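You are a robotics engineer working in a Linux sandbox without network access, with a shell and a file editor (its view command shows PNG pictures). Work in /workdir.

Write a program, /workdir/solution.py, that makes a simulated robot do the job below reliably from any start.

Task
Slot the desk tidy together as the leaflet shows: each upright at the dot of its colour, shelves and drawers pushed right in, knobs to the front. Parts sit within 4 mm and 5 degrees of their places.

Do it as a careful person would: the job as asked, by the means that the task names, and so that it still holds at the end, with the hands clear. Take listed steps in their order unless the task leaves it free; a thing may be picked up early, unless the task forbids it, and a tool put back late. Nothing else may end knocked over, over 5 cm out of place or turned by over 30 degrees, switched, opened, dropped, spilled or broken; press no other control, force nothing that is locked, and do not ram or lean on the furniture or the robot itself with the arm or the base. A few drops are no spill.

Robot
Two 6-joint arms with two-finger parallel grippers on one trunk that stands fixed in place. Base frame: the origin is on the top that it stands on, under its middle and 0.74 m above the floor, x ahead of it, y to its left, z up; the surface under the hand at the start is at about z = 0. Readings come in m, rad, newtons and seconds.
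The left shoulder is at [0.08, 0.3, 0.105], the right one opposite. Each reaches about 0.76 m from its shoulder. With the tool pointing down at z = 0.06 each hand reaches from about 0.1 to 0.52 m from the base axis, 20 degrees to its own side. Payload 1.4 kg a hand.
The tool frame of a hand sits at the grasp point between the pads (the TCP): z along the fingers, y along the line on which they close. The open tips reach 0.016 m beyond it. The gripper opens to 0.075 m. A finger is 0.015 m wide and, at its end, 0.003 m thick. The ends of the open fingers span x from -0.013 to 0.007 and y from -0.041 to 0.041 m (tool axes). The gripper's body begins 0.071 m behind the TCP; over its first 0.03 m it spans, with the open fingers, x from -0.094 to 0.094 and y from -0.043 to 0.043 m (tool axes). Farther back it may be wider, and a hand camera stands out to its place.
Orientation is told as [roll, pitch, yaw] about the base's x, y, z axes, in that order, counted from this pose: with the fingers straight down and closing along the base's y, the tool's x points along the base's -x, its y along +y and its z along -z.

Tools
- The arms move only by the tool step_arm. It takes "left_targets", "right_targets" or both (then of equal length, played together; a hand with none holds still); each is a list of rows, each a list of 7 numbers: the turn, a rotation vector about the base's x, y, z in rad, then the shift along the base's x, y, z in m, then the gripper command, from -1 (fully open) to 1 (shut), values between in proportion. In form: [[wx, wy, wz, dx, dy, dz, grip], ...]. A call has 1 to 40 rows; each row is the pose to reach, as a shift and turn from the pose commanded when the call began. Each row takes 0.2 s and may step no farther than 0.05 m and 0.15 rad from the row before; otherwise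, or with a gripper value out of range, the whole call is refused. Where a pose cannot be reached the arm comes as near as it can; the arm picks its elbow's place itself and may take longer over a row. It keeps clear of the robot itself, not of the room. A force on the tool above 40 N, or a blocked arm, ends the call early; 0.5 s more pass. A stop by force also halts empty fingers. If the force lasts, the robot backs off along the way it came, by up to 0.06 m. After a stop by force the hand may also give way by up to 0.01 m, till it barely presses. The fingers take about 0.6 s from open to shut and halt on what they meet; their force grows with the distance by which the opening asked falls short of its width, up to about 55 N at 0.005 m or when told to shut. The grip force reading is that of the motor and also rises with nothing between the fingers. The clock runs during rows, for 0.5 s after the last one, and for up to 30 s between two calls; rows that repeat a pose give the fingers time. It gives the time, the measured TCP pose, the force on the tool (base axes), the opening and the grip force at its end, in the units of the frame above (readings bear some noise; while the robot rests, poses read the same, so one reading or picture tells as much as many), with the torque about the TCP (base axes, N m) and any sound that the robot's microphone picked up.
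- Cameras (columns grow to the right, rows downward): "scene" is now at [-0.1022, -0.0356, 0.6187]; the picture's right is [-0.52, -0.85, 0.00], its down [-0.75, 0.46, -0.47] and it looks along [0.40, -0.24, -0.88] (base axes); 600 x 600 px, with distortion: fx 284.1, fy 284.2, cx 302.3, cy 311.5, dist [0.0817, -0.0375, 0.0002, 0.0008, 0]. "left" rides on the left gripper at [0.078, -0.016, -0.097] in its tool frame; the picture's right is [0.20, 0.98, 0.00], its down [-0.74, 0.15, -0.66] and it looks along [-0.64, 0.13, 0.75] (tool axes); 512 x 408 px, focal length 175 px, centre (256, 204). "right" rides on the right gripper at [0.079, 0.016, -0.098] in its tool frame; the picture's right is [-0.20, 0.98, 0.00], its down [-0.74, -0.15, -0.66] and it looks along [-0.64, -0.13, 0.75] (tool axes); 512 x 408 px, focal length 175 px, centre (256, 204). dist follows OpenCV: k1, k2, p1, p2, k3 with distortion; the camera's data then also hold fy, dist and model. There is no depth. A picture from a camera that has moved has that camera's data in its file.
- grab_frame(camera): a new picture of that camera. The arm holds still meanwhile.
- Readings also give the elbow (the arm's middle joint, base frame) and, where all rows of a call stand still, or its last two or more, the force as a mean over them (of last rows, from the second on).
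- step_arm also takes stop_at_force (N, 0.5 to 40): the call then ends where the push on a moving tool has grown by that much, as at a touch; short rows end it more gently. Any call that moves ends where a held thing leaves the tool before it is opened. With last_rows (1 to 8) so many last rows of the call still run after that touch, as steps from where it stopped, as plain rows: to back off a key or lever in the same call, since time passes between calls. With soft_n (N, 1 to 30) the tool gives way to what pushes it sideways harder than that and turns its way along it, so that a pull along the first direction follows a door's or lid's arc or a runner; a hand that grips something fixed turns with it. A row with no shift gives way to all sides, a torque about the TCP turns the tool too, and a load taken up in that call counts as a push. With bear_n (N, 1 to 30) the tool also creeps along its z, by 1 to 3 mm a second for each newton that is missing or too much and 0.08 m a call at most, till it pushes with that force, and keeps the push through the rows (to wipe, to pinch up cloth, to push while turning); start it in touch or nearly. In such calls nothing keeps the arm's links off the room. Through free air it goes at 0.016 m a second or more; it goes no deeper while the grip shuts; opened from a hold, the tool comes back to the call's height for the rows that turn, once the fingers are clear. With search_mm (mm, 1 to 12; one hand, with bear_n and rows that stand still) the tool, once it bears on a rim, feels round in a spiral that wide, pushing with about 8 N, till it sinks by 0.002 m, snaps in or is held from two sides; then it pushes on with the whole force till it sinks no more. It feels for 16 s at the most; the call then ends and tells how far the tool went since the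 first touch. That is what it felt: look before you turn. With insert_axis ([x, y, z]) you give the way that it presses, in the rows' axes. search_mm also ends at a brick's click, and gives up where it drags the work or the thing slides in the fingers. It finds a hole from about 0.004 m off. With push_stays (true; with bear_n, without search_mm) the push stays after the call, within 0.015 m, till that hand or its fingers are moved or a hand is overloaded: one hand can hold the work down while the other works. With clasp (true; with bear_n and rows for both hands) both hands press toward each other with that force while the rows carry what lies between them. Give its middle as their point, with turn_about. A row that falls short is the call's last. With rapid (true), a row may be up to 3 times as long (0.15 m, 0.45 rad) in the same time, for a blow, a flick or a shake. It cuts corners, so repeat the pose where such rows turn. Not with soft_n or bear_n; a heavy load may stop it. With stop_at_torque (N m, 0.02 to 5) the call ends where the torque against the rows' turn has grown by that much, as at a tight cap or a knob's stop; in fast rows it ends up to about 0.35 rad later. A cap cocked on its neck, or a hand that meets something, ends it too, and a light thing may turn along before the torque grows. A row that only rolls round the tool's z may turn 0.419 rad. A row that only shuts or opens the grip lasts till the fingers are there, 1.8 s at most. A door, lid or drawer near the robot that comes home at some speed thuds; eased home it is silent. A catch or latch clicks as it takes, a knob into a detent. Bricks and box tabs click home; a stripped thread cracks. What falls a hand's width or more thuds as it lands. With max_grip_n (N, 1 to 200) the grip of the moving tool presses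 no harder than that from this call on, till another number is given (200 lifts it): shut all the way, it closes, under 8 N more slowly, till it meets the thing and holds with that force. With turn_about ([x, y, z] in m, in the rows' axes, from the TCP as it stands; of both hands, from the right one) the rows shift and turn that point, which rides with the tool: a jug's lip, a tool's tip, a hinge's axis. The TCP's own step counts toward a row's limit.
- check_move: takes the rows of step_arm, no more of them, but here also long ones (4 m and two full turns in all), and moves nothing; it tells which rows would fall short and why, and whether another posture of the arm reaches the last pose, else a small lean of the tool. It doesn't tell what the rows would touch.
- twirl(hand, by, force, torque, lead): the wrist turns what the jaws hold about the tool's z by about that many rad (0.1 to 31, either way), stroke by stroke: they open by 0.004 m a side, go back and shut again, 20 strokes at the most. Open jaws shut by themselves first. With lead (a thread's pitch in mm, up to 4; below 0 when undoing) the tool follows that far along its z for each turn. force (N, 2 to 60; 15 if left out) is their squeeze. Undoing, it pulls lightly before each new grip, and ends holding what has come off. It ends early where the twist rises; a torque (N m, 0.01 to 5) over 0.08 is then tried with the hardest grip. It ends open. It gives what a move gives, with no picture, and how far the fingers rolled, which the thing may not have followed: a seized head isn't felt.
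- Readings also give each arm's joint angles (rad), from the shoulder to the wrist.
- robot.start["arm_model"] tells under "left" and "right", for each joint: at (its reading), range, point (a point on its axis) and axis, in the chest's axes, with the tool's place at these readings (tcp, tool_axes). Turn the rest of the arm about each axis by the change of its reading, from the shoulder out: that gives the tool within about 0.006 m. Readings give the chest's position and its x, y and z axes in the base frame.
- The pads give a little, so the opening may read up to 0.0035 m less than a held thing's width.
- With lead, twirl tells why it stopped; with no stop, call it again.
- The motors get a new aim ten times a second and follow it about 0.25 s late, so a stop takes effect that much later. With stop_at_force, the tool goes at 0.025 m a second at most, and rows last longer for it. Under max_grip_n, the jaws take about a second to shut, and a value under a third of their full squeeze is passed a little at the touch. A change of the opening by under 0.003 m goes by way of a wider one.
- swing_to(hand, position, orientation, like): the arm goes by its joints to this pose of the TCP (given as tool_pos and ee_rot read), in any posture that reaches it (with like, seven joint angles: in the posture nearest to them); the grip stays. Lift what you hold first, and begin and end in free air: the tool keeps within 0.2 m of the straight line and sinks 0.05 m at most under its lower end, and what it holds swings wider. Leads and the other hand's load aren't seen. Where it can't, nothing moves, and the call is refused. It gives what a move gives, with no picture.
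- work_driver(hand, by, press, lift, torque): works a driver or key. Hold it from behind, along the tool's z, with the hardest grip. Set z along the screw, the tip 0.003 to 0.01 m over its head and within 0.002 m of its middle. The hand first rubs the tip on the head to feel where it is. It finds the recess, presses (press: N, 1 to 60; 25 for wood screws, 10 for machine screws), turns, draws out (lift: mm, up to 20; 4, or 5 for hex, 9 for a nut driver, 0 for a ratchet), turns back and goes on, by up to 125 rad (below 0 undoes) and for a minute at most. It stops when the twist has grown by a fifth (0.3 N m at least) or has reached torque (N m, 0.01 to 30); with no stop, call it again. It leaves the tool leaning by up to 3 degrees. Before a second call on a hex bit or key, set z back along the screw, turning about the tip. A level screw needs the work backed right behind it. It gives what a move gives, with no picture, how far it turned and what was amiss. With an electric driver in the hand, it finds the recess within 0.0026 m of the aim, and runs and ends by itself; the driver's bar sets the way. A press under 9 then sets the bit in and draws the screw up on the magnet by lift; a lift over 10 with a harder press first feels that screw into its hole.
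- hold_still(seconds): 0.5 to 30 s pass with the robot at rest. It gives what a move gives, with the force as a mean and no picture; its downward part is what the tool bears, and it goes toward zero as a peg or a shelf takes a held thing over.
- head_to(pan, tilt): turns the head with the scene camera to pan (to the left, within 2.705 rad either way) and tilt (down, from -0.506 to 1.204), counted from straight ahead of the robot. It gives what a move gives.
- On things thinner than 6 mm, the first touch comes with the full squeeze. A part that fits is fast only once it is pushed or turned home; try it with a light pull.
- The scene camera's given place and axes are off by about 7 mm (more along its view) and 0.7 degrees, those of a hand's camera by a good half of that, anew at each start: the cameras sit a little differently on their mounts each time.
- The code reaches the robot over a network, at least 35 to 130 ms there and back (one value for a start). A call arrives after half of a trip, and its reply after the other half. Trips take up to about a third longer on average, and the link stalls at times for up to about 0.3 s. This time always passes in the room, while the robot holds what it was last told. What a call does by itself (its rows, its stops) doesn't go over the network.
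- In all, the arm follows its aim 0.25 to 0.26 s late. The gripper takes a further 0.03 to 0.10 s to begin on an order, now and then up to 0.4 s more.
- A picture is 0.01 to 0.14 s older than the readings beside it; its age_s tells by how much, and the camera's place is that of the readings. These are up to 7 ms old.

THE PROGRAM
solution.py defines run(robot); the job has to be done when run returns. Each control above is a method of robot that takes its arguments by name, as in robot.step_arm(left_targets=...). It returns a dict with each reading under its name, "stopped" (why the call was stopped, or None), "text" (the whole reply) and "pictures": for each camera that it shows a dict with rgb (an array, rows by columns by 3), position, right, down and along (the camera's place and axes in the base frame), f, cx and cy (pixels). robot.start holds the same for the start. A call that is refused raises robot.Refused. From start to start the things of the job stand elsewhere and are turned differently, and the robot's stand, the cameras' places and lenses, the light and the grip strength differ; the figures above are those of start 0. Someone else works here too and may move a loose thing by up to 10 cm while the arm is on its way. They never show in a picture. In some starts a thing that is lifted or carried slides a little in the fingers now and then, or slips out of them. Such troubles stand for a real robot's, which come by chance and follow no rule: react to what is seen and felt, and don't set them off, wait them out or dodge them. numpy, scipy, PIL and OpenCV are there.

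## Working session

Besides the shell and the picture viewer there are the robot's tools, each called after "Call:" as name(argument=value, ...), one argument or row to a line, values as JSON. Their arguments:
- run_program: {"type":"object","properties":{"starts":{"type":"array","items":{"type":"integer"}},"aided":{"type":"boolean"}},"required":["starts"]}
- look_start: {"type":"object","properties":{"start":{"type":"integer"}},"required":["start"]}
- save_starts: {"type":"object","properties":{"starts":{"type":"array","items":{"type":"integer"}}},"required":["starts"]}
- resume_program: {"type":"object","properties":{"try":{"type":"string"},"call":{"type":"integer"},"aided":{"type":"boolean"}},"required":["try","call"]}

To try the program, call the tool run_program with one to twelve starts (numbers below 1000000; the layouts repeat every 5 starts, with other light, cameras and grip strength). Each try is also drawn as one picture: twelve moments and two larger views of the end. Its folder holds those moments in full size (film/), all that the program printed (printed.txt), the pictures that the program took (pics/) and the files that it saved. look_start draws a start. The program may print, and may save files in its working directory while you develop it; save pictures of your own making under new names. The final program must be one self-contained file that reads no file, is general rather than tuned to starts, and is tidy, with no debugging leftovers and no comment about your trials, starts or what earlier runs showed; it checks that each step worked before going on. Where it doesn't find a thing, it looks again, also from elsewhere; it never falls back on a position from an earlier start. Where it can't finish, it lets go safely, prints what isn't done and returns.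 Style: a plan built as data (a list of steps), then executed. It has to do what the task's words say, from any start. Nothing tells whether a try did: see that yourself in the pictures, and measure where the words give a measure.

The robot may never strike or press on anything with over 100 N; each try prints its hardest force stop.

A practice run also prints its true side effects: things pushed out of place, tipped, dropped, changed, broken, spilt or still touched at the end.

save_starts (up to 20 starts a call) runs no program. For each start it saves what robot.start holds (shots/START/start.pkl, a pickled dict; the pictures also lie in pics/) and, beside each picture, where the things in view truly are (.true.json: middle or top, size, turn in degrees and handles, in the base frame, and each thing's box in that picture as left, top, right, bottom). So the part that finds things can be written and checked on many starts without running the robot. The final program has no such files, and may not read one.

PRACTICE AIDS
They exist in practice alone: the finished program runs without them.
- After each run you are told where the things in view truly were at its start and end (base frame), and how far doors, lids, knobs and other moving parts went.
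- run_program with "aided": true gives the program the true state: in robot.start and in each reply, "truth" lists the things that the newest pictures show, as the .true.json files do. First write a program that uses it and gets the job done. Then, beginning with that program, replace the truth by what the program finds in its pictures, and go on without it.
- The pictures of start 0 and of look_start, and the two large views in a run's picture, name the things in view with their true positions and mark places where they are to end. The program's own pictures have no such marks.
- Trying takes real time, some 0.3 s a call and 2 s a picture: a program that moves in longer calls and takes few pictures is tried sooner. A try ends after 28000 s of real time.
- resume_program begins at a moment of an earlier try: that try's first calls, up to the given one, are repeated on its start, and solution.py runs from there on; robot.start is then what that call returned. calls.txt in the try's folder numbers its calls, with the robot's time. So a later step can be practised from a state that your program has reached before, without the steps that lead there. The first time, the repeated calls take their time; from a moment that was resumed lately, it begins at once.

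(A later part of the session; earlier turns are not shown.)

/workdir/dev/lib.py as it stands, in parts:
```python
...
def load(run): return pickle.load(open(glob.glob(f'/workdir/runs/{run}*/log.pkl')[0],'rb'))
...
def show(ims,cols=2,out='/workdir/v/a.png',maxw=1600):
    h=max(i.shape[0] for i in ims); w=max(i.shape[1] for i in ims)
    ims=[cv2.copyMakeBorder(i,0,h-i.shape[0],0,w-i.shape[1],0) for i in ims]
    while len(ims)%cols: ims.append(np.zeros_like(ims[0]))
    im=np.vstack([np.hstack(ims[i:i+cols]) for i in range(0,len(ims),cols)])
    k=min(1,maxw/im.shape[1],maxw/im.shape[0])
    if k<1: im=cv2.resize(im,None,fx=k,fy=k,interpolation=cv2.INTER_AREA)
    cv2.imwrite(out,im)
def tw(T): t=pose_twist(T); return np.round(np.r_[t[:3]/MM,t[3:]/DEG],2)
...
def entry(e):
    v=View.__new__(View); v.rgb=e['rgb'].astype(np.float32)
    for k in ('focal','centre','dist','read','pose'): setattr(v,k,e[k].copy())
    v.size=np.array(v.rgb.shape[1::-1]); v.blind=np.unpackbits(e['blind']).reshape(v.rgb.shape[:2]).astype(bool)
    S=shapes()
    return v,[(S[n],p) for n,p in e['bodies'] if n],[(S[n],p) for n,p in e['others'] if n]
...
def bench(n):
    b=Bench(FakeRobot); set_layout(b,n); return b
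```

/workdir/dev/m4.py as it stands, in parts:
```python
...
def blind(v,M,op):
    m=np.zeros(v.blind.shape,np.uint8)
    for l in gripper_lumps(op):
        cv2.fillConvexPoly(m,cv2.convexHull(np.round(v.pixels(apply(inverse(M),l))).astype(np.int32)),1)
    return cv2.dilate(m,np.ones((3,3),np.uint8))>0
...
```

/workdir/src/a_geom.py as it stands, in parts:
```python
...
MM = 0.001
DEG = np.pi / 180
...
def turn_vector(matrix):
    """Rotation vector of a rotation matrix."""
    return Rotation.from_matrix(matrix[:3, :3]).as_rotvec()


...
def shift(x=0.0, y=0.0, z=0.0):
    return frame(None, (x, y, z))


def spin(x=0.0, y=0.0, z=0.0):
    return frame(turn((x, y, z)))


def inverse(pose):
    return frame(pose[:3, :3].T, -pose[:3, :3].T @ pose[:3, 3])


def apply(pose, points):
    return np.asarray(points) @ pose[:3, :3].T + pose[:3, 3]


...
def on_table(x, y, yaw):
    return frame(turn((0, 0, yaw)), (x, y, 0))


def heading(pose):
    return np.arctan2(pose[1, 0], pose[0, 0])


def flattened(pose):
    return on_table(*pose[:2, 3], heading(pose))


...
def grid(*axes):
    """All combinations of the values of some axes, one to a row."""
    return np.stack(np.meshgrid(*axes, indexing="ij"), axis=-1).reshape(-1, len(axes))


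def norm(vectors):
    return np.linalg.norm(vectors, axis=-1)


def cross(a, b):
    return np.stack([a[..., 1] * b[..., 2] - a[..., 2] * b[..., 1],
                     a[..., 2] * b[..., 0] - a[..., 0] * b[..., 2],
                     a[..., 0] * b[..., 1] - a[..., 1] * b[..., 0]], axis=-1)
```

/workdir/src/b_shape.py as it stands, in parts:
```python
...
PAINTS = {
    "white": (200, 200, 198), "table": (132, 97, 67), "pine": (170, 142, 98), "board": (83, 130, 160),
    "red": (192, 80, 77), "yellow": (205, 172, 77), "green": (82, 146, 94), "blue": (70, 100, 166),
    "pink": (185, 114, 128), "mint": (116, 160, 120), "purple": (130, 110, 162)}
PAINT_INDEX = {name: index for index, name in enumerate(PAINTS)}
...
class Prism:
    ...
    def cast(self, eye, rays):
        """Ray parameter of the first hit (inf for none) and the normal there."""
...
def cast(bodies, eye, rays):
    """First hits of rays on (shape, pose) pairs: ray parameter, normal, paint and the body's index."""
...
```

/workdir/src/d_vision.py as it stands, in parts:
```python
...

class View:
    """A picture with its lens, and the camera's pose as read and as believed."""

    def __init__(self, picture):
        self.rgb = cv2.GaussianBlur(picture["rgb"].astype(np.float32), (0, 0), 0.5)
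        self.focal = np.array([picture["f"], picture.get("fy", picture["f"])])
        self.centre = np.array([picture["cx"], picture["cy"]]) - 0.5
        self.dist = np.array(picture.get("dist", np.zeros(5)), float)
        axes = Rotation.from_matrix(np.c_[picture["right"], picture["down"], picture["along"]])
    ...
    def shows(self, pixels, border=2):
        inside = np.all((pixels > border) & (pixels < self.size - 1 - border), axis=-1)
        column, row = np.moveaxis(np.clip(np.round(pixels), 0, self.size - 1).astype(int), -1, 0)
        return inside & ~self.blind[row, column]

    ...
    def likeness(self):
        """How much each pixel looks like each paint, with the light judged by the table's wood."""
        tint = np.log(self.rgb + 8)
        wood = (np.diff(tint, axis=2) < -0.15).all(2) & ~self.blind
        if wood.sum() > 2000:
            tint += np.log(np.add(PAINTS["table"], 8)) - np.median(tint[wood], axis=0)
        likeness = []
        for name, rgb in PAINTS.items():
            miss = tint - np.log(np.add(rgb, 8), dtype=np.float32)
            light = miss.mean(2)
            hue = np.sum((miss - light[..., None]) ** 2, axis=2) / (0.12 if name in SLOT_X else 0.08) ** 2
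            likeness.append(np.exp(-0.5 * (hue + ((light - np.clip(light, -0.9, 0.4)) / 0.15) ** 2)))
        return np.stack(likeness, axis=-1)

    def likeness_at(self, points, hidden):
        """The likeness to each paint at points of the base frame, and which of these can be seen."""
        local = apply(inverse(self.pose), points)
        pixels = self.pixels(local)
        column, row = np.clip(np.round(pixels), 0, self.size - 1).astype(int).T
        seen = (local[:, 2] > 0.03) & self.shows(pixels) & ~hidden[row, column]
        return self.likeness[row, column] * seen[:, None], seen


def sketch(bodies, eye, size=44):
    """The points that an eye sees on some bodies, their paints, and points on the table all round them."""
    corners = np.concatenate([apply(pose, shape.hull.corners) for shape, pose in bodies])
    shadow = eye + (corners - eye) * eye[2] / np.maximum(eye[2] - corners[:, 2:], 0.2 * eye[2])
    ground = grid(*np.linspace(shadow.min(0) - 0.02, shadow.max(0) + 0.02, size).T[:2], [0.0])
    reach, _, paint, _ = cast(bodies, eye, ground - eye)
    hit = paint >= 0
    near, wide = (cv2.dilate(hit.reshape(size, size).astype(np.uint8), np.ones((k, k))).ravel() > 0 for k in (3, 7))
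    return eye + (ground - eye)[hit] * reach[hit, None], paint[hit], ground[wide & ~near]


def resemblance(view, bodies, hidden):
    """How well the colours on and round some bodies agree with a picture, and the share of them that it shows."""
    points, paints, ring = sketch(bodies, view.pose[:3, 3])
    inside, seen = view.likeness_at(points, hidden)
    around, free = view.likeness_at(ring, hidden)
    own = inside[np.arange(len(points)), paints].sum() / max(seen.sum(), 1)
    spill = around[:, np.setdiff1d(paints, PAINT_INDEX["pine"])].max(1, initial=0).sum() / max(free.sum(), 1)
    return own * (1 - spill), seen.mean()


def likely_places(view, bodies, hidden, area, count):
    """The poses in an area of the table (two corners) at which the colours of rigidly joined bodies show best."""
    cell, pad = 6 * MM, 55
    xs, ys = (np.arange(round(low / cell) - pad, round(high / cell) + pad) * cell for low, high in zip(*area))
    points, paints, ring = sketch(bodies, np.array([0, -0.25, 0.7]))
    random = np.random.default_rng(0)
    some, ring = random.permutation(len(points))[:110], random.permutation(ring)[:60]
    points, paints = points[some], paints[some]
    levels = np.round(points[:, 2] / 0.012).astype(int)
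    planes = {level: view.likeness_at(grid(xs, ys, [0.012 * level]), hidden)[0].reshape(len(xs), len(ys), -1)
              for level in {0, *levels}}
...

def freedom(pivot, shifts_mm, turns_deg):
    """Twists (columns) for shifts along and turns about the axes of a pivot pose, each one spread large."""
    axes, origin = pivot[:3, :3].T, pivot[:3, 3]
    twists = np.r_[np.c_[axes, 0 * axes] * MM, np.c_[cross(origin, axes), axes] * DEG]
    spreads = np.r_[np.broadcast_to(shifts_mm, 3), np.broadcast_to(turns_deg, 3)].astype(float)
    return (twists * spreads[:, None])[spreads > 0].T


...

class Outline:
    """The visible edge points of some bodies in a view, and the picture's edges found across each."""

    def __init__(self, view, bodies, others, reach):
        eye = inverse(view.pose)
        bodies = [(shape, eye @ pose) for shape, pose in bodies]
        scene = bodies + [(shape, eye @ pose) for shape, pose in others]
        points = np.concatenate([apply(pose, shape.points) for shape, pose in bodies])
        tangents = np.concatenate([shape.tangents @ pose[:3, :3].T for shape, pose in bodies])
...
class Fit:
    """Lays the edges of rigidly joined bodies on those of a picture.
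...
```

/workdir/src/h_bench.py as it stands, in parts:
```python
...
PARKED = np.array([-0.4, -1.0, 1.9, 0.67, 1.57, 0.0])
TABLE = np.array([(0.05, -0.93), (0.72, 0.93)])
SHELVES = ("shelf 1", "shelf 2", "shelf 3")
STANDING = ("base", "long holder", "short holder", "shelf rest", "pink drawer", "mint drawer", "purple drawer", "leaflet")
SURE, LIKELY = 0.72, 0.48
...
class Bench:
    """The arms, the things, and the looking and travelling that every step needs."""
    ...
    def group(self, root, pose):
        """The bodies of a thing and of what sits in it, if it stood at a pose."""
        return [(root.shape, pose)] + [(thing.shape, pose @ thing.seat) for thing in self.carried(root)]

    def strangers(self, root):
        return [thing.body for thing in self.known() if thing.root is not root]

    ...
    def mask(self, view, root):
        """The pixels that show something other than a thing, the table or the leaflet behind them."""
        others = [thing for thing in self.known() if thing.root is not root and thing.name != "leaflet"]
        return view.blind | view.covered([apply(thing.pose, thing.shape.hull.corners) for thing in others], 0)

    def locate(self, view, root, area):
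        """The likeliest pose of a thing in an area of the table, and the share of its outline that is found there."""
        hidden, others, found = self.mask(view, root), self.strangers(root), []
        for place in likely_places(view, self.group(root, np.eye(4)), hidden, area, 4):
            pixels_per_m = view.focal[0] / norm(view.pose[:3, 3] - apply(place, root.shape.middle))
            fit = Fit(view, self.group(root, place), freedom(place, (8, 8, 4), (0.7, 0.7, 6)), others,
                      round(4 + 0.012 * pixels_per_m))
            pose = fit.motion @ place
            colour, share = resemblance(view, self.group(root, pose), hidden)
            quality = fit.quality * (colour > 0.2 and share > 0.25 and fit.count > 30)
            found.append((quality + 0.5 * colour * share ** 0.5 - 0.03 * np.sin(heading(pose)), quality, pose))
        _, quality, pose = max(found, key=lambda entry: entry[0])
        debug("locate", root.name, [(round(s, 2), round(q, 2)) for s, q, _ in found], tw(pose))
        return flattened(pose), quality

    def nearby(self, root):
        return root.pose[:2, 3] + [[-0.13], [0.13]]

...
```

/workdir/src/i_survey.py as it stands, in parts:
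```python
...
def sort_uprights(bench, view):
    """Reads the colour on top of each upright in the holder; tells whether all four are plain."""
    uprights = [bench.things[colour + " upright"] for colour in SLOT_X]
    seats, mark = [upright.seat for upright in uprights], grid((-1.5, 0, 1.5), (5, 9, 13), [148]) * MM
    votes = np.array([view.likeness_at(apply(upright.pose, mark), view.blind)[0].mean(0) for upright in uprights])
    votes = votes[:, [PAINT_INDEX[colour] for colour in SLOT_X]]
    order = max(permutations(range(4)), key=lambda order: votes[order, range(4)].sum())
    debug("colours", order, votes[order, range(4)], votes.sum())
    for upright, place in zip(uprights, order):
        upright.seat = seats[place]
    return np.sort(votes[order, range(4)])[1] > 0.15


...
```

View /workdir/v/a.png

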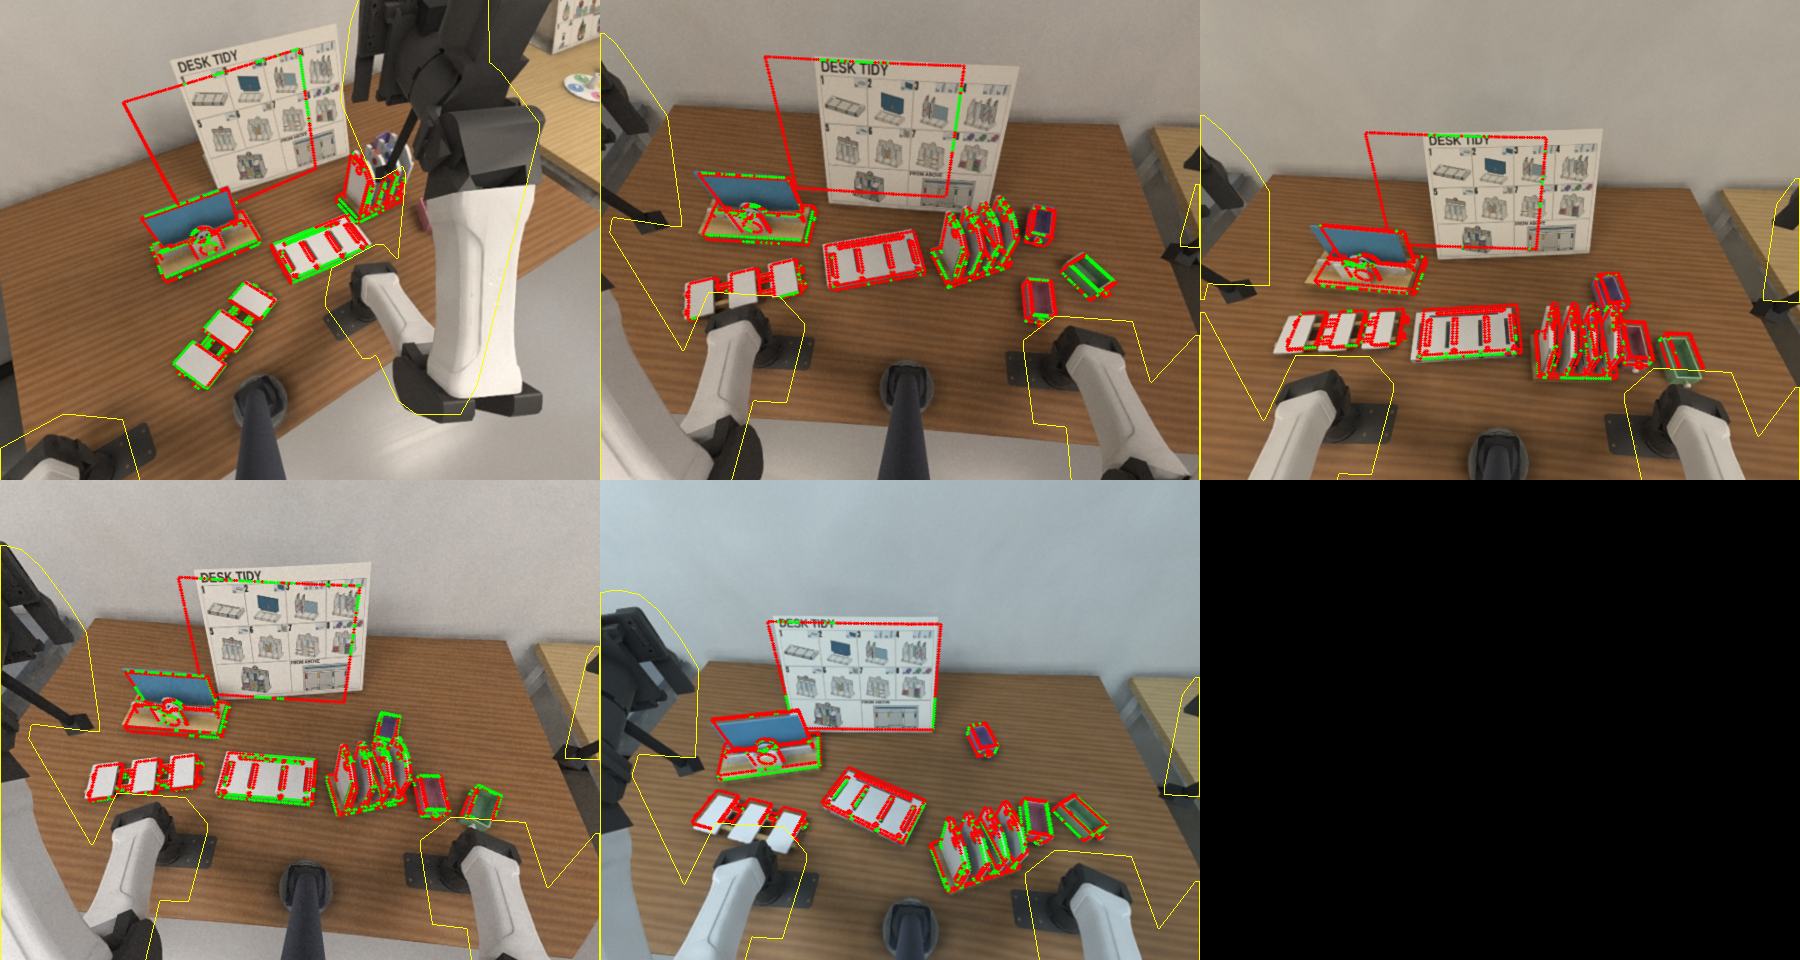

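```bash
cd /workdir; python3 - <<'EOF'
p='/workdir/src/d_vision.py'; s=open(p).read()
a=s.index('    def likeness_at('); b=s.index('def freedom(')
s=s[:a]+'''    def likeness_at(self, points, hidden):
        """The likeness to each paint at points of the base frame; zero where these cannot be seen."""
        local = apply(inverse(self.pose), points)
        pixels = self.pixels(local)
        column, row = np.moveaxis(np.clip(np.round(pixels), 0, self.size - 1).astype(int), -1, 0)
        return self.likeness[row, column] * ((local[..., 2] > 0.03) & self.shows(pixels) & ~hidden[row, column])[..., None]


def sketch(bodies, eye, size=36):
    """The points that an eye sees on some bodies, their paints, and points on the table all round them."""
    corners = np.concatenate([apply(pose, shape.hull.corners) for shape, pose in bodies])
    shadow = eye + (corners - eye) * eye[2] / np.maximum(eye[2] - corners[:, 2:], 0.2 * eye[2])
    ground = grid(*np.linspace(shadow.min(0) - 0.02, shadow.max(0) + 0.02, size).T[:2], [0.0])
    reach, _, paint, _ = cast(bodies, eye, ground - eye)
    hit = paint >= 0
    near = cv2.dilate(hit.reshape(size, size).astype(np.uint8), np.ones((5, 5))).ravel() > 0
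    return eye + (ground - eye)[hit] * reach[hit, None], paint[hit], ground[near & ~hit]


def colour_votes(likeness, paints, around):
    """How much the likenesses speak for paints at points on a thing, or for bare table at points around it."""
    table = likeness[..., PAINT_INDEX["table"]]
    if around:
        return table - likeness[..., np.setdiff1d(paints, PAINT_INDEX["pine"])].max(-1, initial=0)
    return np.take_along_axis(likeness, np.broadcast_to(paints, table.shape)[..., None], -1)[..., 0] - table


def likely_spots(view, bodies, hidden, area, count):
    """The spots in an area of the table (two corners) at which the colours of rigidly joined bodies show best."""
    cell, pad = 8 * MM, 42
    xs, ys = (np.arange(round(low / cell) - pad, round(high / cell) + pad) * cell for low, high in zip(*area))
    points, paints, ring = sketch(bodies, np.array([0, -0.25, 0.7]))
    random = np.random.default_rng(0)
    some, ring = random.permutation(len(points))[:110], random.permutation(ring)[:60]
    points, paints = points[some], paints[some]
    levels = np.round(points[:, 2] / 0.012).astype(int)
    planes = {level: view.likeness_at(grid(xs, ys, [0.012 * level]).reshape(len(xs), len(ys), 3), hidden)
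              for level in {0, *levels}}
    layers = {key: colour_votes(planes[key[0]], key[1], False) / len(points) for key in set(zip(levels, paints))}
    maps = [layers[key] for key in zip(levels, paints)] + [0.3 * colour_votes(planes[0], paints, True) / len(ring)] * len(ring)
    score = np.zeros((24, len(xs) - 2 * pad, len(ys) - 2 * pad), np.float32)
    for total, yaw in zip(score, np.arange(24) * 15 * DEG):
        cells = np.clip(np.round(apply(spin(z=yaw), np.r_[points, ring])[:, :2] / cell).astype(int), -pad, pad) + pad
        for layer, (i, j) in zip(maps, cells):
            total += layer[i:i + total.shape[0], j:j + total.shape[1]]
    score, spots = score.max(0), []
    for _ in range(count):
        i, j = np.unravel_index(score.argmax(), score.shape)
        spots.append((xs[i + pad], ys[j + pad]))
        score[max(i - 4, 0):i + 5, max(j - 4, 0):j + 5] = -np.inf
    return spots


def likely_places(view, bodies, hidden, area, count):
    """Poses on the table at which the bodies' silhouette best suits the picture, each with its score."""
    moves, places = grid(*[np.arange(-6, 7) * 4 * MM] * 2, [0.0]), []
    for (x, y), yaw in product(likely_spots(view, bodies, hidden, area, 2), np.arange(30) * 12 * DEG):
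        place = on_table(x, y, yaw)
        points, paints, ring = sketch([(shape, place @ pose) for shape, pose in bodies], view.pose[:3, 3])
        if len(points) > 20:
            score = sum(share * colour_votes(view.likeness_at(dots + moves[:, None], hidden), paints, around).mean(1)
                        for dots, share, around in ((points, 0.6, False), (ring, 0.4, True)))
            places.append((score.max() - 0.03 * np.sin(yaw), shift(*moves[score.argmax()]) @ place))
    return sorted(places, key=lambda entry: -entry[0])[:count]


'''+s[b:]
s=s.replace('''class Outline:''','''def unscrew(motion):
    """The twist that leads to a small motion."""
    rotation = turn_vector(motion)
    return np.r_[motion[:3, 3] - cross(rotation, motion[:3, 3]) / 2, rotation]


class Outline:''')
open(p,'w').write(s)
p='/workdir/src/h_bench.py'; s=open(p).read()
a=s.index('    def locate('); b=s.index('    def nearby(')
s=s[:a]+'''    def locate(self, view, root, area):
        """The likeliest pose of a thing in an area of the table, and the share of its outline that is found there."""
        others, found = self.strangers(root), [(0.0, 0.0, np.eye(4))]
        for colour, place in likely_places(view, self.group(root, np.eye(4)), self.mask(view, root), area, 4):
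            pixels_per_mm = MM * view.focal[0] / norm(view.pose[:3, 3] - apply(place, root.shape.middle))
            fit = Fit(view, self.group(root, place), freedom(place, (5, 5, 3), (0.7, 0.7, 5)), others,
                      round(4 + 10 * pixels_per_mm))
            if colour > 0.12 and fit.count > 30:
                found.append((fit.quality + colour - 0.05 * np.sin(heading(place)), fit.quality, fit.motion @ place))
            debug("   candidate", round(colour, 2), round(fit.quality, 2), fit.count, tw(place), tw(fit.motion @ place))
        _, quality, pose = max(found, key=lambda entry: entry[0])
        debug("locate", root.name, round(quality, 2), tw(pose))
        return flattened(pose), quality

'''+s[b:]
open(p,'w').write(s)
p='/workdir/src/i_survey.py'; s=open(p).read()
s=s.replace("view.blind)[0].mean(0)","view.blind).mean(0)")
open(p,'w').write(s)
EOF
cat > dev/m17.py <<'EOF'
exec(open('/workdir/dev/lib.py').read())
L=[]
def debug(*a): L.append(a)
for n in map(int,sys.argv[1:]):
    log=load(f'014_start{n}'); true=bench(n%5); b=Bench(FakeRobot)
    v,_,_=entry([e for e in log if e['tag']=='scene'][0]); print('start',n)
    for name in STANDING:
        root=b.things[name]; t=time.time(); L.clear()
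        P,q=b.locate(v,root,TABLE); d=tw(inverse(true.things[name].pose)@P)
        if q>LIKELY: root.seat=P
        print(f'  {name:14s} q{q:.2f} {np.hypot(*d[:2]):4.0f}mm {d[5]:4.0f}',round(time.time()-t,1),[(l[1],l[2],int(l[4][5])) for l in L[:-1]])
    seen=set()
    for e in log:
        if e['tag']!='sight' or id(e['rgb']) in seen: continue
        seen.add(id(e['rgb'])); v,_,_=entry(e); name=e['bodies'][0][0]; root=true.things[name]; L.clear(); t=time.time()
        P,q=true.locate(v,root,true.nearby(root)+.05); d=tw(inverse(root.pose)@P)
        print(f'  hand {name:14s} q{q:.2f} {np.hypot(*d[:2]):4.0f}mm {d[5]:4.0f}',round(time.time()-t,1),[(l[1],l[2],int(l[4][5])) for l in L[:-1]])
EOF
cd dev; python3 m17.py 0 6 > /tmp/a.txt & cd /workdir/dev; python3 m17.py 2 3 4 > /tmp/b.txt; wait; cat /tmp/a.txt /tmp/b.txt
```

```text
start 0
  base           q0.88    7mm    0 2.4 [(0.74, 0.88, -96), (0.68, 0.64, 84), (0.63, 0.87, -84), (0.58, 0.88, -108)]
  long holder    q0.74    6mm    0 2.1 [(0.63, 0.74, -96), (0.56, 0.75, -84), (0.51, 0.74, -108), (0.46, 0.41, -96)]
  short holder   q0.17  406mm   55 2.7 [(0.34, 0.14, -156), (0.34, 0.17, -24), (0.34, 0.15, -144), (0.33, 0.17, -36)]
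  shelf rest     q0.88    6mm    0 1.6 [(0.74, 0.88, -60), (0.69, 0.88, 120), (0.67, 0.89, -72), (0.61, 0.88, 108)]
  pink drawer    q0.25  392mm   22 1.3 [(0.19, 0.25, -96), (0.18, 0.22, -96), (0.18, 0.28, 180), (0.17, 0.23, -84)]
  mint drawer    q0.22  822mm   27 1.3 [(0.19, 0.19, -96), (0.18, 0.22, -96), (0.18, 0.23, 180), (0.17, 0.22, -84)]
  purple drawer  q0.22  728mm   -8 1.3 [(0.19, 0.19, -96), (0.18, 0.22, -96), (0.18, 0.22, 180), (0.17, 0.21, -84)]
  leaflet        q0.14   68mm  -43 2.0 [(0.29, 0.13, -144), (0.28, 0.12, -156), (0.28, 0.13, -120), (0.28, 0.14, -132)]
  hand shelf rest     q0.91    3mm   -3 2.0 [(0.69, 0.91, -72), (0.64, 0.91, 108), (0.6, 0.9, -60), (0.55, 0.91, 120)]
  hand long holder    q0.85    1mm   -3 1.9 [(0.69, 0.85, -96), (0.56, 0.85, -96), (0.5, 0.85, -84), (0.49, 0.26, -108)]
  hand base           q0.96    7mm   -2 2.3 [(0.82, 0.96, -96), (0.75, 0.71, 84), (0.65, 0.96, -96), (0.63, 0.73, -108)]
  hand short holder   q0.63    3mm   -1 2.6 [(0.34, 0.59, -96), (0.34, 0.63, -84), (0.27, 0.27, 84), (0.26, 0.22, -72)]
  hand pink drawer    q0.90    3mm   -1 1.4 [(0.7, 0.9, -120), (0.62, 0.87, 60), (0.61, 0.9, -108), (0.56, 0.9, -120)]
  hand purple drawer  q0.92    5mm   -1 1.6 [(0.56, 0.92, -84), (0.52, 0.92, -96), (0.52, 0.59, -72), (0.5, 0.92, 96)]
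  hand purple drawer  q0.31   79mm  -17 1.7 [(0.19, 0.27, -84), (0.19, 0.3, -72), (0.18, 0.22, -60), (0.18, 0.31, -108)]
  hand purple drawer  q0.70    0mm   -1 1.8 [(0.43, 0.7, -84), (0.42, 0.77, 96), (0.38, 0.72, 84), (0.38, 0.67, -96)]
  hand mint drawer    q0.87    4mm   -1 1.7 [(0.53, 0.87, -120), (0.47, 0.88, 60), (0.46, 0.4, -108), (0.41, 0.49, 72)]
start 6
  base           q0.94    6mm    0 2.2 [(0.8, 0.94, -72), (0.74, 0.65, 108), (0.65, 0.94, -84), (0.64, 0.94, -60)]
  long holder    q0.80    7mm    0 1.7 [(0.67, 0.8, -84), (0.57, 0.8, -96), (0.53, 0.79, -72), (0.47, 0.54, -84)]
  short holder   q0.05  635mm    3 2.3 [(0.29, 0.05, -60), (0.28, 0.05, -48), (0.27, 0.05, 156), (0.27, 0.05, -72)]
  shelf rest     q0.24  400mm  -24 1.5 [(0.3, 0.24, -96), (0.28, 0.24, -84), (0.25, 0.25, 84), (0.24, 0.12, -72)]
  pink drawer    q0.84    5mm    0 1.3 [(0.66, 0.84, -96), (0.64, 0.84, -84), (0.6, 0.83, -96), (0.59, 0.8, 84)]
  mint drawer    q0.80    6mm    1 1.2 [(0.69, 0.8, -48), (0.69, 0.8, -60), (0.62, 0.76, 132), (0.62, 0.76, 120)]
  purple drawer  q0.78    9mm    1 1.3 [(0.61, 0.78, -108), (0.61, 0.78, -96), (0.56, 0.81, 84), (0.55, 0.78, 72)]
  leaflet        q0.22   70mm    3 2.0 [(0.23, 0.13, -132), (0.23, 0.21, -156), (0.23, 0.15, -120), (0.22, 0.22, -84)]
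  hand long holder    q0.88    7mm    4 1.9 [(0.68, 0.88, -84), (0.55, 0.47, -72), (0.52, 0.37, -96), (0.44, 0.69, 96)]
  hand shelf rest     q0.86    6mm    3 2.0 [(0.7, 0.86, -72), (0.7, 0.86, -60), (0.64, 0.86, 120), (0.64, 0.86, 108)]
  hand base           q0.97    9mm    1 2.3 [(0.8, 0.97, -72), (0.73, 0.76, 108), (0.66, 0.97, -72), (0.61, 0.42, 108)]
  hand short holder   q0.18  101mm  -89 2.7 [(0.25, 0.18, -144), (0.24, 0.18, -156), (0.22, 0.18, -108), (0.21, 0.15, -120)]
  hand short holder   q0.77    5mm    1 2.9 [(0.51, 0.77, -60), (0.48, 0.76, -72), (0.41, 0.28, -84), (0.38, 0.21, 132)]
  hand pink drawer    q0.89   16mm   -6 1.7 [(0.66, 0.89, -96), (0.64, 0.68, -108), (0.59, 0.77, 84), (0.58, 0.71, 72)]
  hand purple drawer  q0.88    2mm   -5 1.6 [(0.78, 0.88, -108), (0.7, 0.88, 72), (0.67, 0.86, -120), (0.63, 0.86, -96)]
  hand mint drawer    q0.91   11mm   -5 1.4 [(0.75, 0.91, -60), (0.68, 0.88, 120), (0.65, 0.91, -48), (0.63, 0.91, -72)]
start 2
  base           q0.94   19mm    0 2.2 [(0.83, 0.94, -84), (0.76, 0.66, 96), (0.65, 0.93, -72), (0.63, 0.94, -96)]
  long holder    q0.81   20mm    0 1.9 [(0.67, 0.81, -96), (0.66, 0.81, -96), (0.6, 0.81, -84), (0.57, 0.81, -84)]
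  short holder   q0.08  726mm   -1 2.3 [(0.24, 0.04, -60), (0.24, 0.06, -72), (0.22, 0.05, -48), (0.22, 0.08, -84)]
  shelf rest     q0.79   21mm    1 1.7 [(0.78, 0.79, -84), (0.72, 0.78, 96), (0.57, 0.78, -96), (0.55, 0.78, -72)]
  pink drawer    q0.72   16mm    1 1.3 [(0.55, 0.72, -96), (0.5, 0.74, -84), (0.47, 0.72, -108), (0.47, 0.67, 84)]
  mint drawer    q0.92   16mm    1 1.3 [(0.51, 0.92, -84), (0.49, 0.92, -96), (0.48, 0.92, -72), (0.45, 0.87, 96)]
  purple drawer  q0.78   16mm    1 1.3 [(0.58, 0.78, -84), (0.58, 0.78, -72), (0.53, 0.76, -60), (0.52, 0.79, 108)]
  leaflet        q0.11  276mm   46 1.8 [(0.32, 0.11, -48), (0.32, 0.09, -36), (0.32, 0.09, -60), (0.3, 0.12, -24)]
start 3
  base           q0.94    5mm   -0 2.0 [(0.74, 0.94, -96), (0.7, 0.94, -84), (0.68, 0.69, 84), (0.64, 0.69, 96)]
  long holder    q0.81    5mm   -0 1.8 [(0.6, 0.81, -84), (0.6, 0.8, -96), (0.48, 0.81, -84), (0.47, 0.81, -72)]
  short holder   q0.11  727mm  -16 2.2 [(0.25, 0.08, -72), (0.24, 0.06, -60), (0.24, 0.11, -84), (0.23, 0.1, -96)]
  shelf rest     q0.80    9mm    1 1.6 [(0.71, 0.8, -72), (0.65, 0.8, -84), (0.65, 0.81, 108), (0.59, 0.81, 96)]
  pink drawer    q0.89    4mm   -0 1.2 [(0.72, 0.89, -84), (0.68, 0.89, -96), (0.64, 0.85, 96), (0.61, 0.86, 84)]
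  mint drawer    q0.92    4mm   -0 1.3 [(0.56, 0.92, -120), (0.52, 0.92, -132), (0.52, 0.92, -120), (0.51, 0.92, 60)]
  purple drawer  q0.63    4mm   -1 1.3 [(0.49, 0.63, 72), (0.48, 0.63, -108), (0.46, 0.62, -120), (0.46, 0.61, 60)]
  leaflet        q0.34  304mm    8 1.7 [(0.24, 0.2, -60), (0.24, 0.21, -72), (0.23, 0.34, -84), (0.23, 0.15, -48)]
  hand shelf rest     q0.92    2mm    1 2.0 [(0.67, 0.92, -72), (0.62, 0.92, 108), (0.55, 0.92, -84), (0.49, 0.92, 96)]
  hand long holder    q0.86    5mm   -1 1.9 [(0.58, 0.86, -96), (0.58, 0.86, -84), (0.58, 0.49, -96), (0.54, 0.52, -84)]
  hand base           q0.91    5mm    0 2.2 [(0.67, 0.91, -96), (0.66, 0.91, -84), (0.61, 0.67, 84), (0.6, 0.67, 96)]
  hand short holder   q0.72    8mm   -1 3.0 [(0.55, 0.72, -72), (0.46, 0.72, -84), (0.41, 0.32, 108), (0.38, 0.22, -96)]
  hand purple drawer  q0.89    2mm   -1 1.5 [(0.71, 0.89, -108), (0.67, 0.89, -96), (0.65, 0.91, 72), (0.6, 0.91, 84)]
  hand pink drawer    q0.90    3mm   -1 1.4 [(0.75, 0.9, -84), (0.69, 0.9, -96), (0.67, 0.89, 96), (0.63, 0.89, 84)]
  hand mint drawer    q0.89    8mm   -1 1.5 [(0.81, 0.89, -120), (0.75, 0.88, 60), (0.67, 0.89, -108), (0.62, 0.89, -132)]
start 4
  base           q0.88    8mm    1 1.9 [(0.84, 0.88, -108), (0.78, 0.63, 72), (0.76, 0.88, -120), (0.71, 0.62, 60)]
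  long holder    q0.70   13mm   -0 1.7 [(0.63, 0.7, -72), (0.54, 0.71, -84), (0.48, 0.71, -60), (0.42, 0.4, -72)]
  short holder   q0.04  776mm   -3 2.2 [(0.24, 0.04, -72), (0.24, 0.04, -60), (0.23, 0.03, -48), (0.22, 0.06, -84)]
  shelf rest     q0.22  460mm   14 1.6 [(0.32, 0.22, -84), (0.28, 0.24, -72), (0.27, 0.23, -96), (0.26, 0.22, 96)]
  pink drawer    q0.80    5mm    0 1.4 [(0.67, 0.8, -96), (0.67, 0.8, -84), (0.6, 0.76, 96), (0.59, 0.76, 84)]
  mint drawer    q0.80    5mm    1 1.3 [(0.7, 0.8, -60), (0.68, 0.8, -48), (0.62, 0.76, 120), (0.62, 0.76, 132)]
  purple drawer  q0.72    8mm    0 1.3 [(0.65, 0.72, -72), (0.63, 0.71, -60), (0.58, 0.76, 108), (0.58, 0.75, 120)]
  leaflet        q0.05  662mm   -8 1.9 [(0.29, 0.03, -108), (0.28, 0.04, -120), (0.27, 0.05, -96), (0.26, 0.04, -132)]
  hand long holder    q0.77    5mm    1 2.0 [(0.62, 0.77, -72), (0.53, 0.78, -60), (0.51, 0.77, -84), (0.43, 0.78, -72)]
  hand shelf rest     q0.89    7mm    1 1.9 [(0.63, 0.89, -96), (0.57, 0.89, 84), (0.54, 0.89, -108), (0.48, 0.89, 72)]
  hand base           q0.92    7mm    1 2.4 [(0.75, 0.92, -108), (0.69, 0.7, 72), (0.69, 0.92, -120), (0.63, 0.61, 60)]
  hand short holder   q0.77   11mm   -0 2.7 [(0.47, 0.77, -72), (0.44, 0.32, -84), (0.43, 0.77, -60), (0.43, 0.36, 108)]
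  hand purple drawer  q0.78    5mm   -0 1.3 [(0.67, 0.78, -72), (0.61, 0.82, 108), (0.55, 0.77, -60), (0.55, 0.75, -84)]
  hand pink drawer    q0.87    6mm    0 1.2 [(0.8, 0.87, -96), (0.74, 0.89, 84), (0.7, 0.87, -84), (0.63, 0.87, -108)]
  hand mint drawer    q0.89    6mm    1 1.2 [(0.72, 0.89, -60), (0.69, 0.89, -48), (0.65, 0.88, 120), (0.63, 0.88, 132)]
```

```bash
cd /workdir; python3 - <<'EOF'
p='/workdir/src/d_vision.py'; s=open(p).read()
s=s.replace('''        return self.likeness[row, column] * ((local[..., 2] > 0.03) & self.shows(pixels) & ~hidden[row, column])[..., None]
''','''        seen = (local[..., 2] > 0.03) & self.shows(pixels) & ~hidden[row, column] & (points[..., 0] < TABLE[1, 0])
        return self.likeness[row, column] * seen[..., None]
''')
s=s.replace("[0.3 * colour_votes(planes[0], paints, True) / len(ring)] * len(ring)","[colour_votes(planes[0], paints, True) / len(ring)] * len(ring)")
s=s.replace('''    return eye + (ground - eye)[hit] * reach[hit, None], paint[hit], ground[near & ~hit]
''','''    random = np.random.default_rng(0)
    on, off = (random.permutation(np.flatnonzero(chosen))[:count] for chosen, count in ((hit, 140), (near & ~hit, 90)))
    return eye + (ground - eye)[on] * reach[on, None], paint[on], ground[off]
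''')
s=s.replace('''    random = np.random.default_rng(0)
    some, ring = random.permutation(len(points))[:110], random.permutation(ring)[:60]
    points, paints = points[some], paints[some]
''','')
s=s.replace("grid(*[np.arange(-6, 7) * 4 * MM] * 2, [0.0])","grid(*[np.arange(-5, 6) * 5 * MM] * 2, [0.0])").replace("hidden, area, 2), np.arange(30)","hidden, area, 3), np.arange(30)")
s=s.replace('''            score = sum(share * colour_votes(view.likeness_at(dots + moves[:, None], hidden), paints, around).mean(1)
                        for dots, share, around in ((points, 0.6, False), (ring, 0.4, True)))
''','''            score = sum(colour_votes(view.likeness_at(dots + moves[:, None], hidden), paints, around).mean(1)
                        for dots, around in ((points, False), (ring, True))) / 2
''')
s=s.replace('''class View:''','''TABLE = np.array([(0.05, -0.93), (0.7, 0.93)])


class View:''')
s=s.replace("np.clip(light, -0.9, 0.4)","np.clip(light, -1.1, 0.4)")
open(p,'w').write(s)
p='/workdir/src/h_bench.py'; s=open(p).read()
s=s.replace("TABLE = np.array([(0.05, -0.93), (0.72, 0.93)])\n","")
open(p,'w').write(s)
EOF
cat > dev/m19.py <<'EOF'
exec(open('/workdir/dev/lib.py').read())
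for n in (0,6,2,3,4):
    v,_,_=entry([e for e in load(f'014_start{n}') if e['tag']=='scene'][0])
    tint=np.log(v.rgb+8); wood=(np.diff(tint,axis=2)<-0.15).all(2)&~v.blind
    tint+=np.log(np.add(PAINTS["table"],8))-np.median(tint[wood],axis=0)
    x,y={0:(270,140),6:(310,150),2:(310,215),3:(280,180),4:(255,215)}[n]
    print(n,np.round(np.exp(np.percentile(tint[y-35:y+35,x-50:x+50].reshape(-1,3),65,axis=0))-8),np.round(np.exp(np.median(tint[30:60,100:160].reshape(-1,3),axis=0))-8))
EOF
cd dev; python3 m19.py; python3 m17.py 0 6 > /tmp/a.txt & cd /workdir/dev; python3 m17.py 2 3 4 > /tmp/b.txt; wait; cat /tmp/a.txt /tmp/b.txt | awk '/start/ || /short/ || /leaflet/ || / q0\.[0-5]/'
```

```text
0 [221. 215. 209.] [193. 191. 191.]
6 [225. 219. 214.] [194. 192. 191.]
2 [222. 217. 212.] [193. 191. 192.]
3 [221. 218. 209.] [201. 201. 198.]
4 [228. 223. 210.] [213. 210. 204.]
start 0
  short holder   q0.10  256mm   41 1.8 [(0.29, 0.1, -48), (0.29, 0.1, -60), (0.28, 0.11, -72), (0.26, 0.1, -156)]
  pink drawer    q0.32  681mm   52 0.8 [(0.3, 0.32, -72), (0.29, 0.18, -84), (0.29, 0.31, -60), (0.28, 0.13, -96)]
  mint drawer    q0.32  835mm   55 1.0 [(0.3, 0.32, -72), (0.29, 0.18, -84), (0.29, 0.32, -60), (0.28, 0.16, -96)]
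  purple drawer  q0.31  831mm   20 1.0 [(0.3, 0.31, -72), (0.29, 0.17, -84), (0.29, 0.31, -60), (0.28, 0.15, -96)]
  leaflet        q0.10  105mm  -24 1.1 [(0.37, 0.1, -108), (0.36, 0.08, -96), (0.35, 0.12, -96), (0.34, 0.12, -84)]
  hand short holder   q0.12   62mm   90 2.5 [(0.37, 0.11, 24), (0.34, 0.12, 0), (0.33, 0.09, -156), (0.32, 0.11, 168)]
start 6
  short holder   q0.53    6mm    0 2.0 [(0.58, 0.53, -60), (0.51, 0.52, -72), (0.51, 0.3, 108), (0.5, 0.27, -48)]
  leaflet        q0.71  118mm   -1 1.1 [(0.61, 0.71, -84), (0.6, 0.71, -96), (0.59, 0.38, -108), (0.58, 0.66, -72)]
  hand short holder   q0.19  104mm  -95 1.8 [(0.37, 0.19, -156), (0.34, 0.18, -144), (0.32, 0.16, -168), (0.31, 0.17, 36)]
  hand short holder   q0.77    5mm    1 2.3 [(0.53, 0.77, -60), (0.49, 0.76, -72), (0.41, 0.23, 120), (0.4, 0.14, -108)]
start 2
  short holder   q0.56   19mm    0 2.0 [(0.6, 0.56, -84), (0.51, 0.56, -72), (0.5, 0.56, -96), (0.46, 0.15, -36)]
  leaflet        q0.77  139mm    6 1.1 [(0.65, 0.77, -84), (0.64, 0.77, -84), (0.63, 0.77, -72), (0.63, 0.77, -96)]
start 3
  short holder   q0.15  293mm  -59 1.9 [(0.32, 0.1, -144), (0.3, 0.15, -132), (0.29, 0.12, -132), (0.28, 0.13, -48)]
  leaflet        q0.12  119mm   44 1.0 [(0.48, 0.12, -48), (0.45, 0.1, -72), (0.43, 0.13, 132), (0.43, 0.12, -60)]
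  hand short holder   q0.45   43mm   -1 2.4 [(0.39, 0.45, -72), (0.36, 0.16, -108), (0.32, 0.22, -84), (0.32, 0.15, 24)]
start 4
  short holder   q0.19  434mm  -64 2.0 [(0.45, 0.18, -156), (0.44, 0.18, -144), (0.43, 0.18, -60), (0.43, 0.19, -132)]
  leaflet        q0.74    6mm   -1 1.2 [(0.57, 0.74, -84), (0.54, 0.53, -96), (0.53, 0.69, -72), (0.52, 0.28, -108)]
  hand short holder   q0.78   11mm   -0 1.9 [(0.37, 0.78, -72), (0.37, 0.19, -96), (0.35, 0.77, -60), (0.34, 0.14, -120)]
```

```bash
cd /workdir; cat > dev/m19.py <<'EOF'
exec(open('/workdir/dev/lib.py').read())
ims=[]
for n,tag in ((3,'scene'),(4,'scene'),(3,'sight'),(0,'sight')):
    v,_,_=entry([e for e in load(f'014_start{n}') if e['tag']==tag and (tag=='scene' or e['bodies'][0][0]=='short holder')][0])
    L=v.likeness; lk=np.stack([L[...,PAINT_INDEX['white']],L[...,PAINT_INDEX['pine']],L[...,PAINT_INDEX['table']]],-1)*255*(1-.6*v.blind[...,None])
    box=(slice(60,440),slice(130,560)) if tag=='scene' else (slice(0,380),slice(40,470))
    ims+=[np.clip(v.rgb[...,::-1],0,255).astype(np.uint8)[box],lk.astype(np.uint8)[box]]
show(ims,4,maxw=1720)
EOF
python3 dev/m19.py
```

```text
(no output)
```

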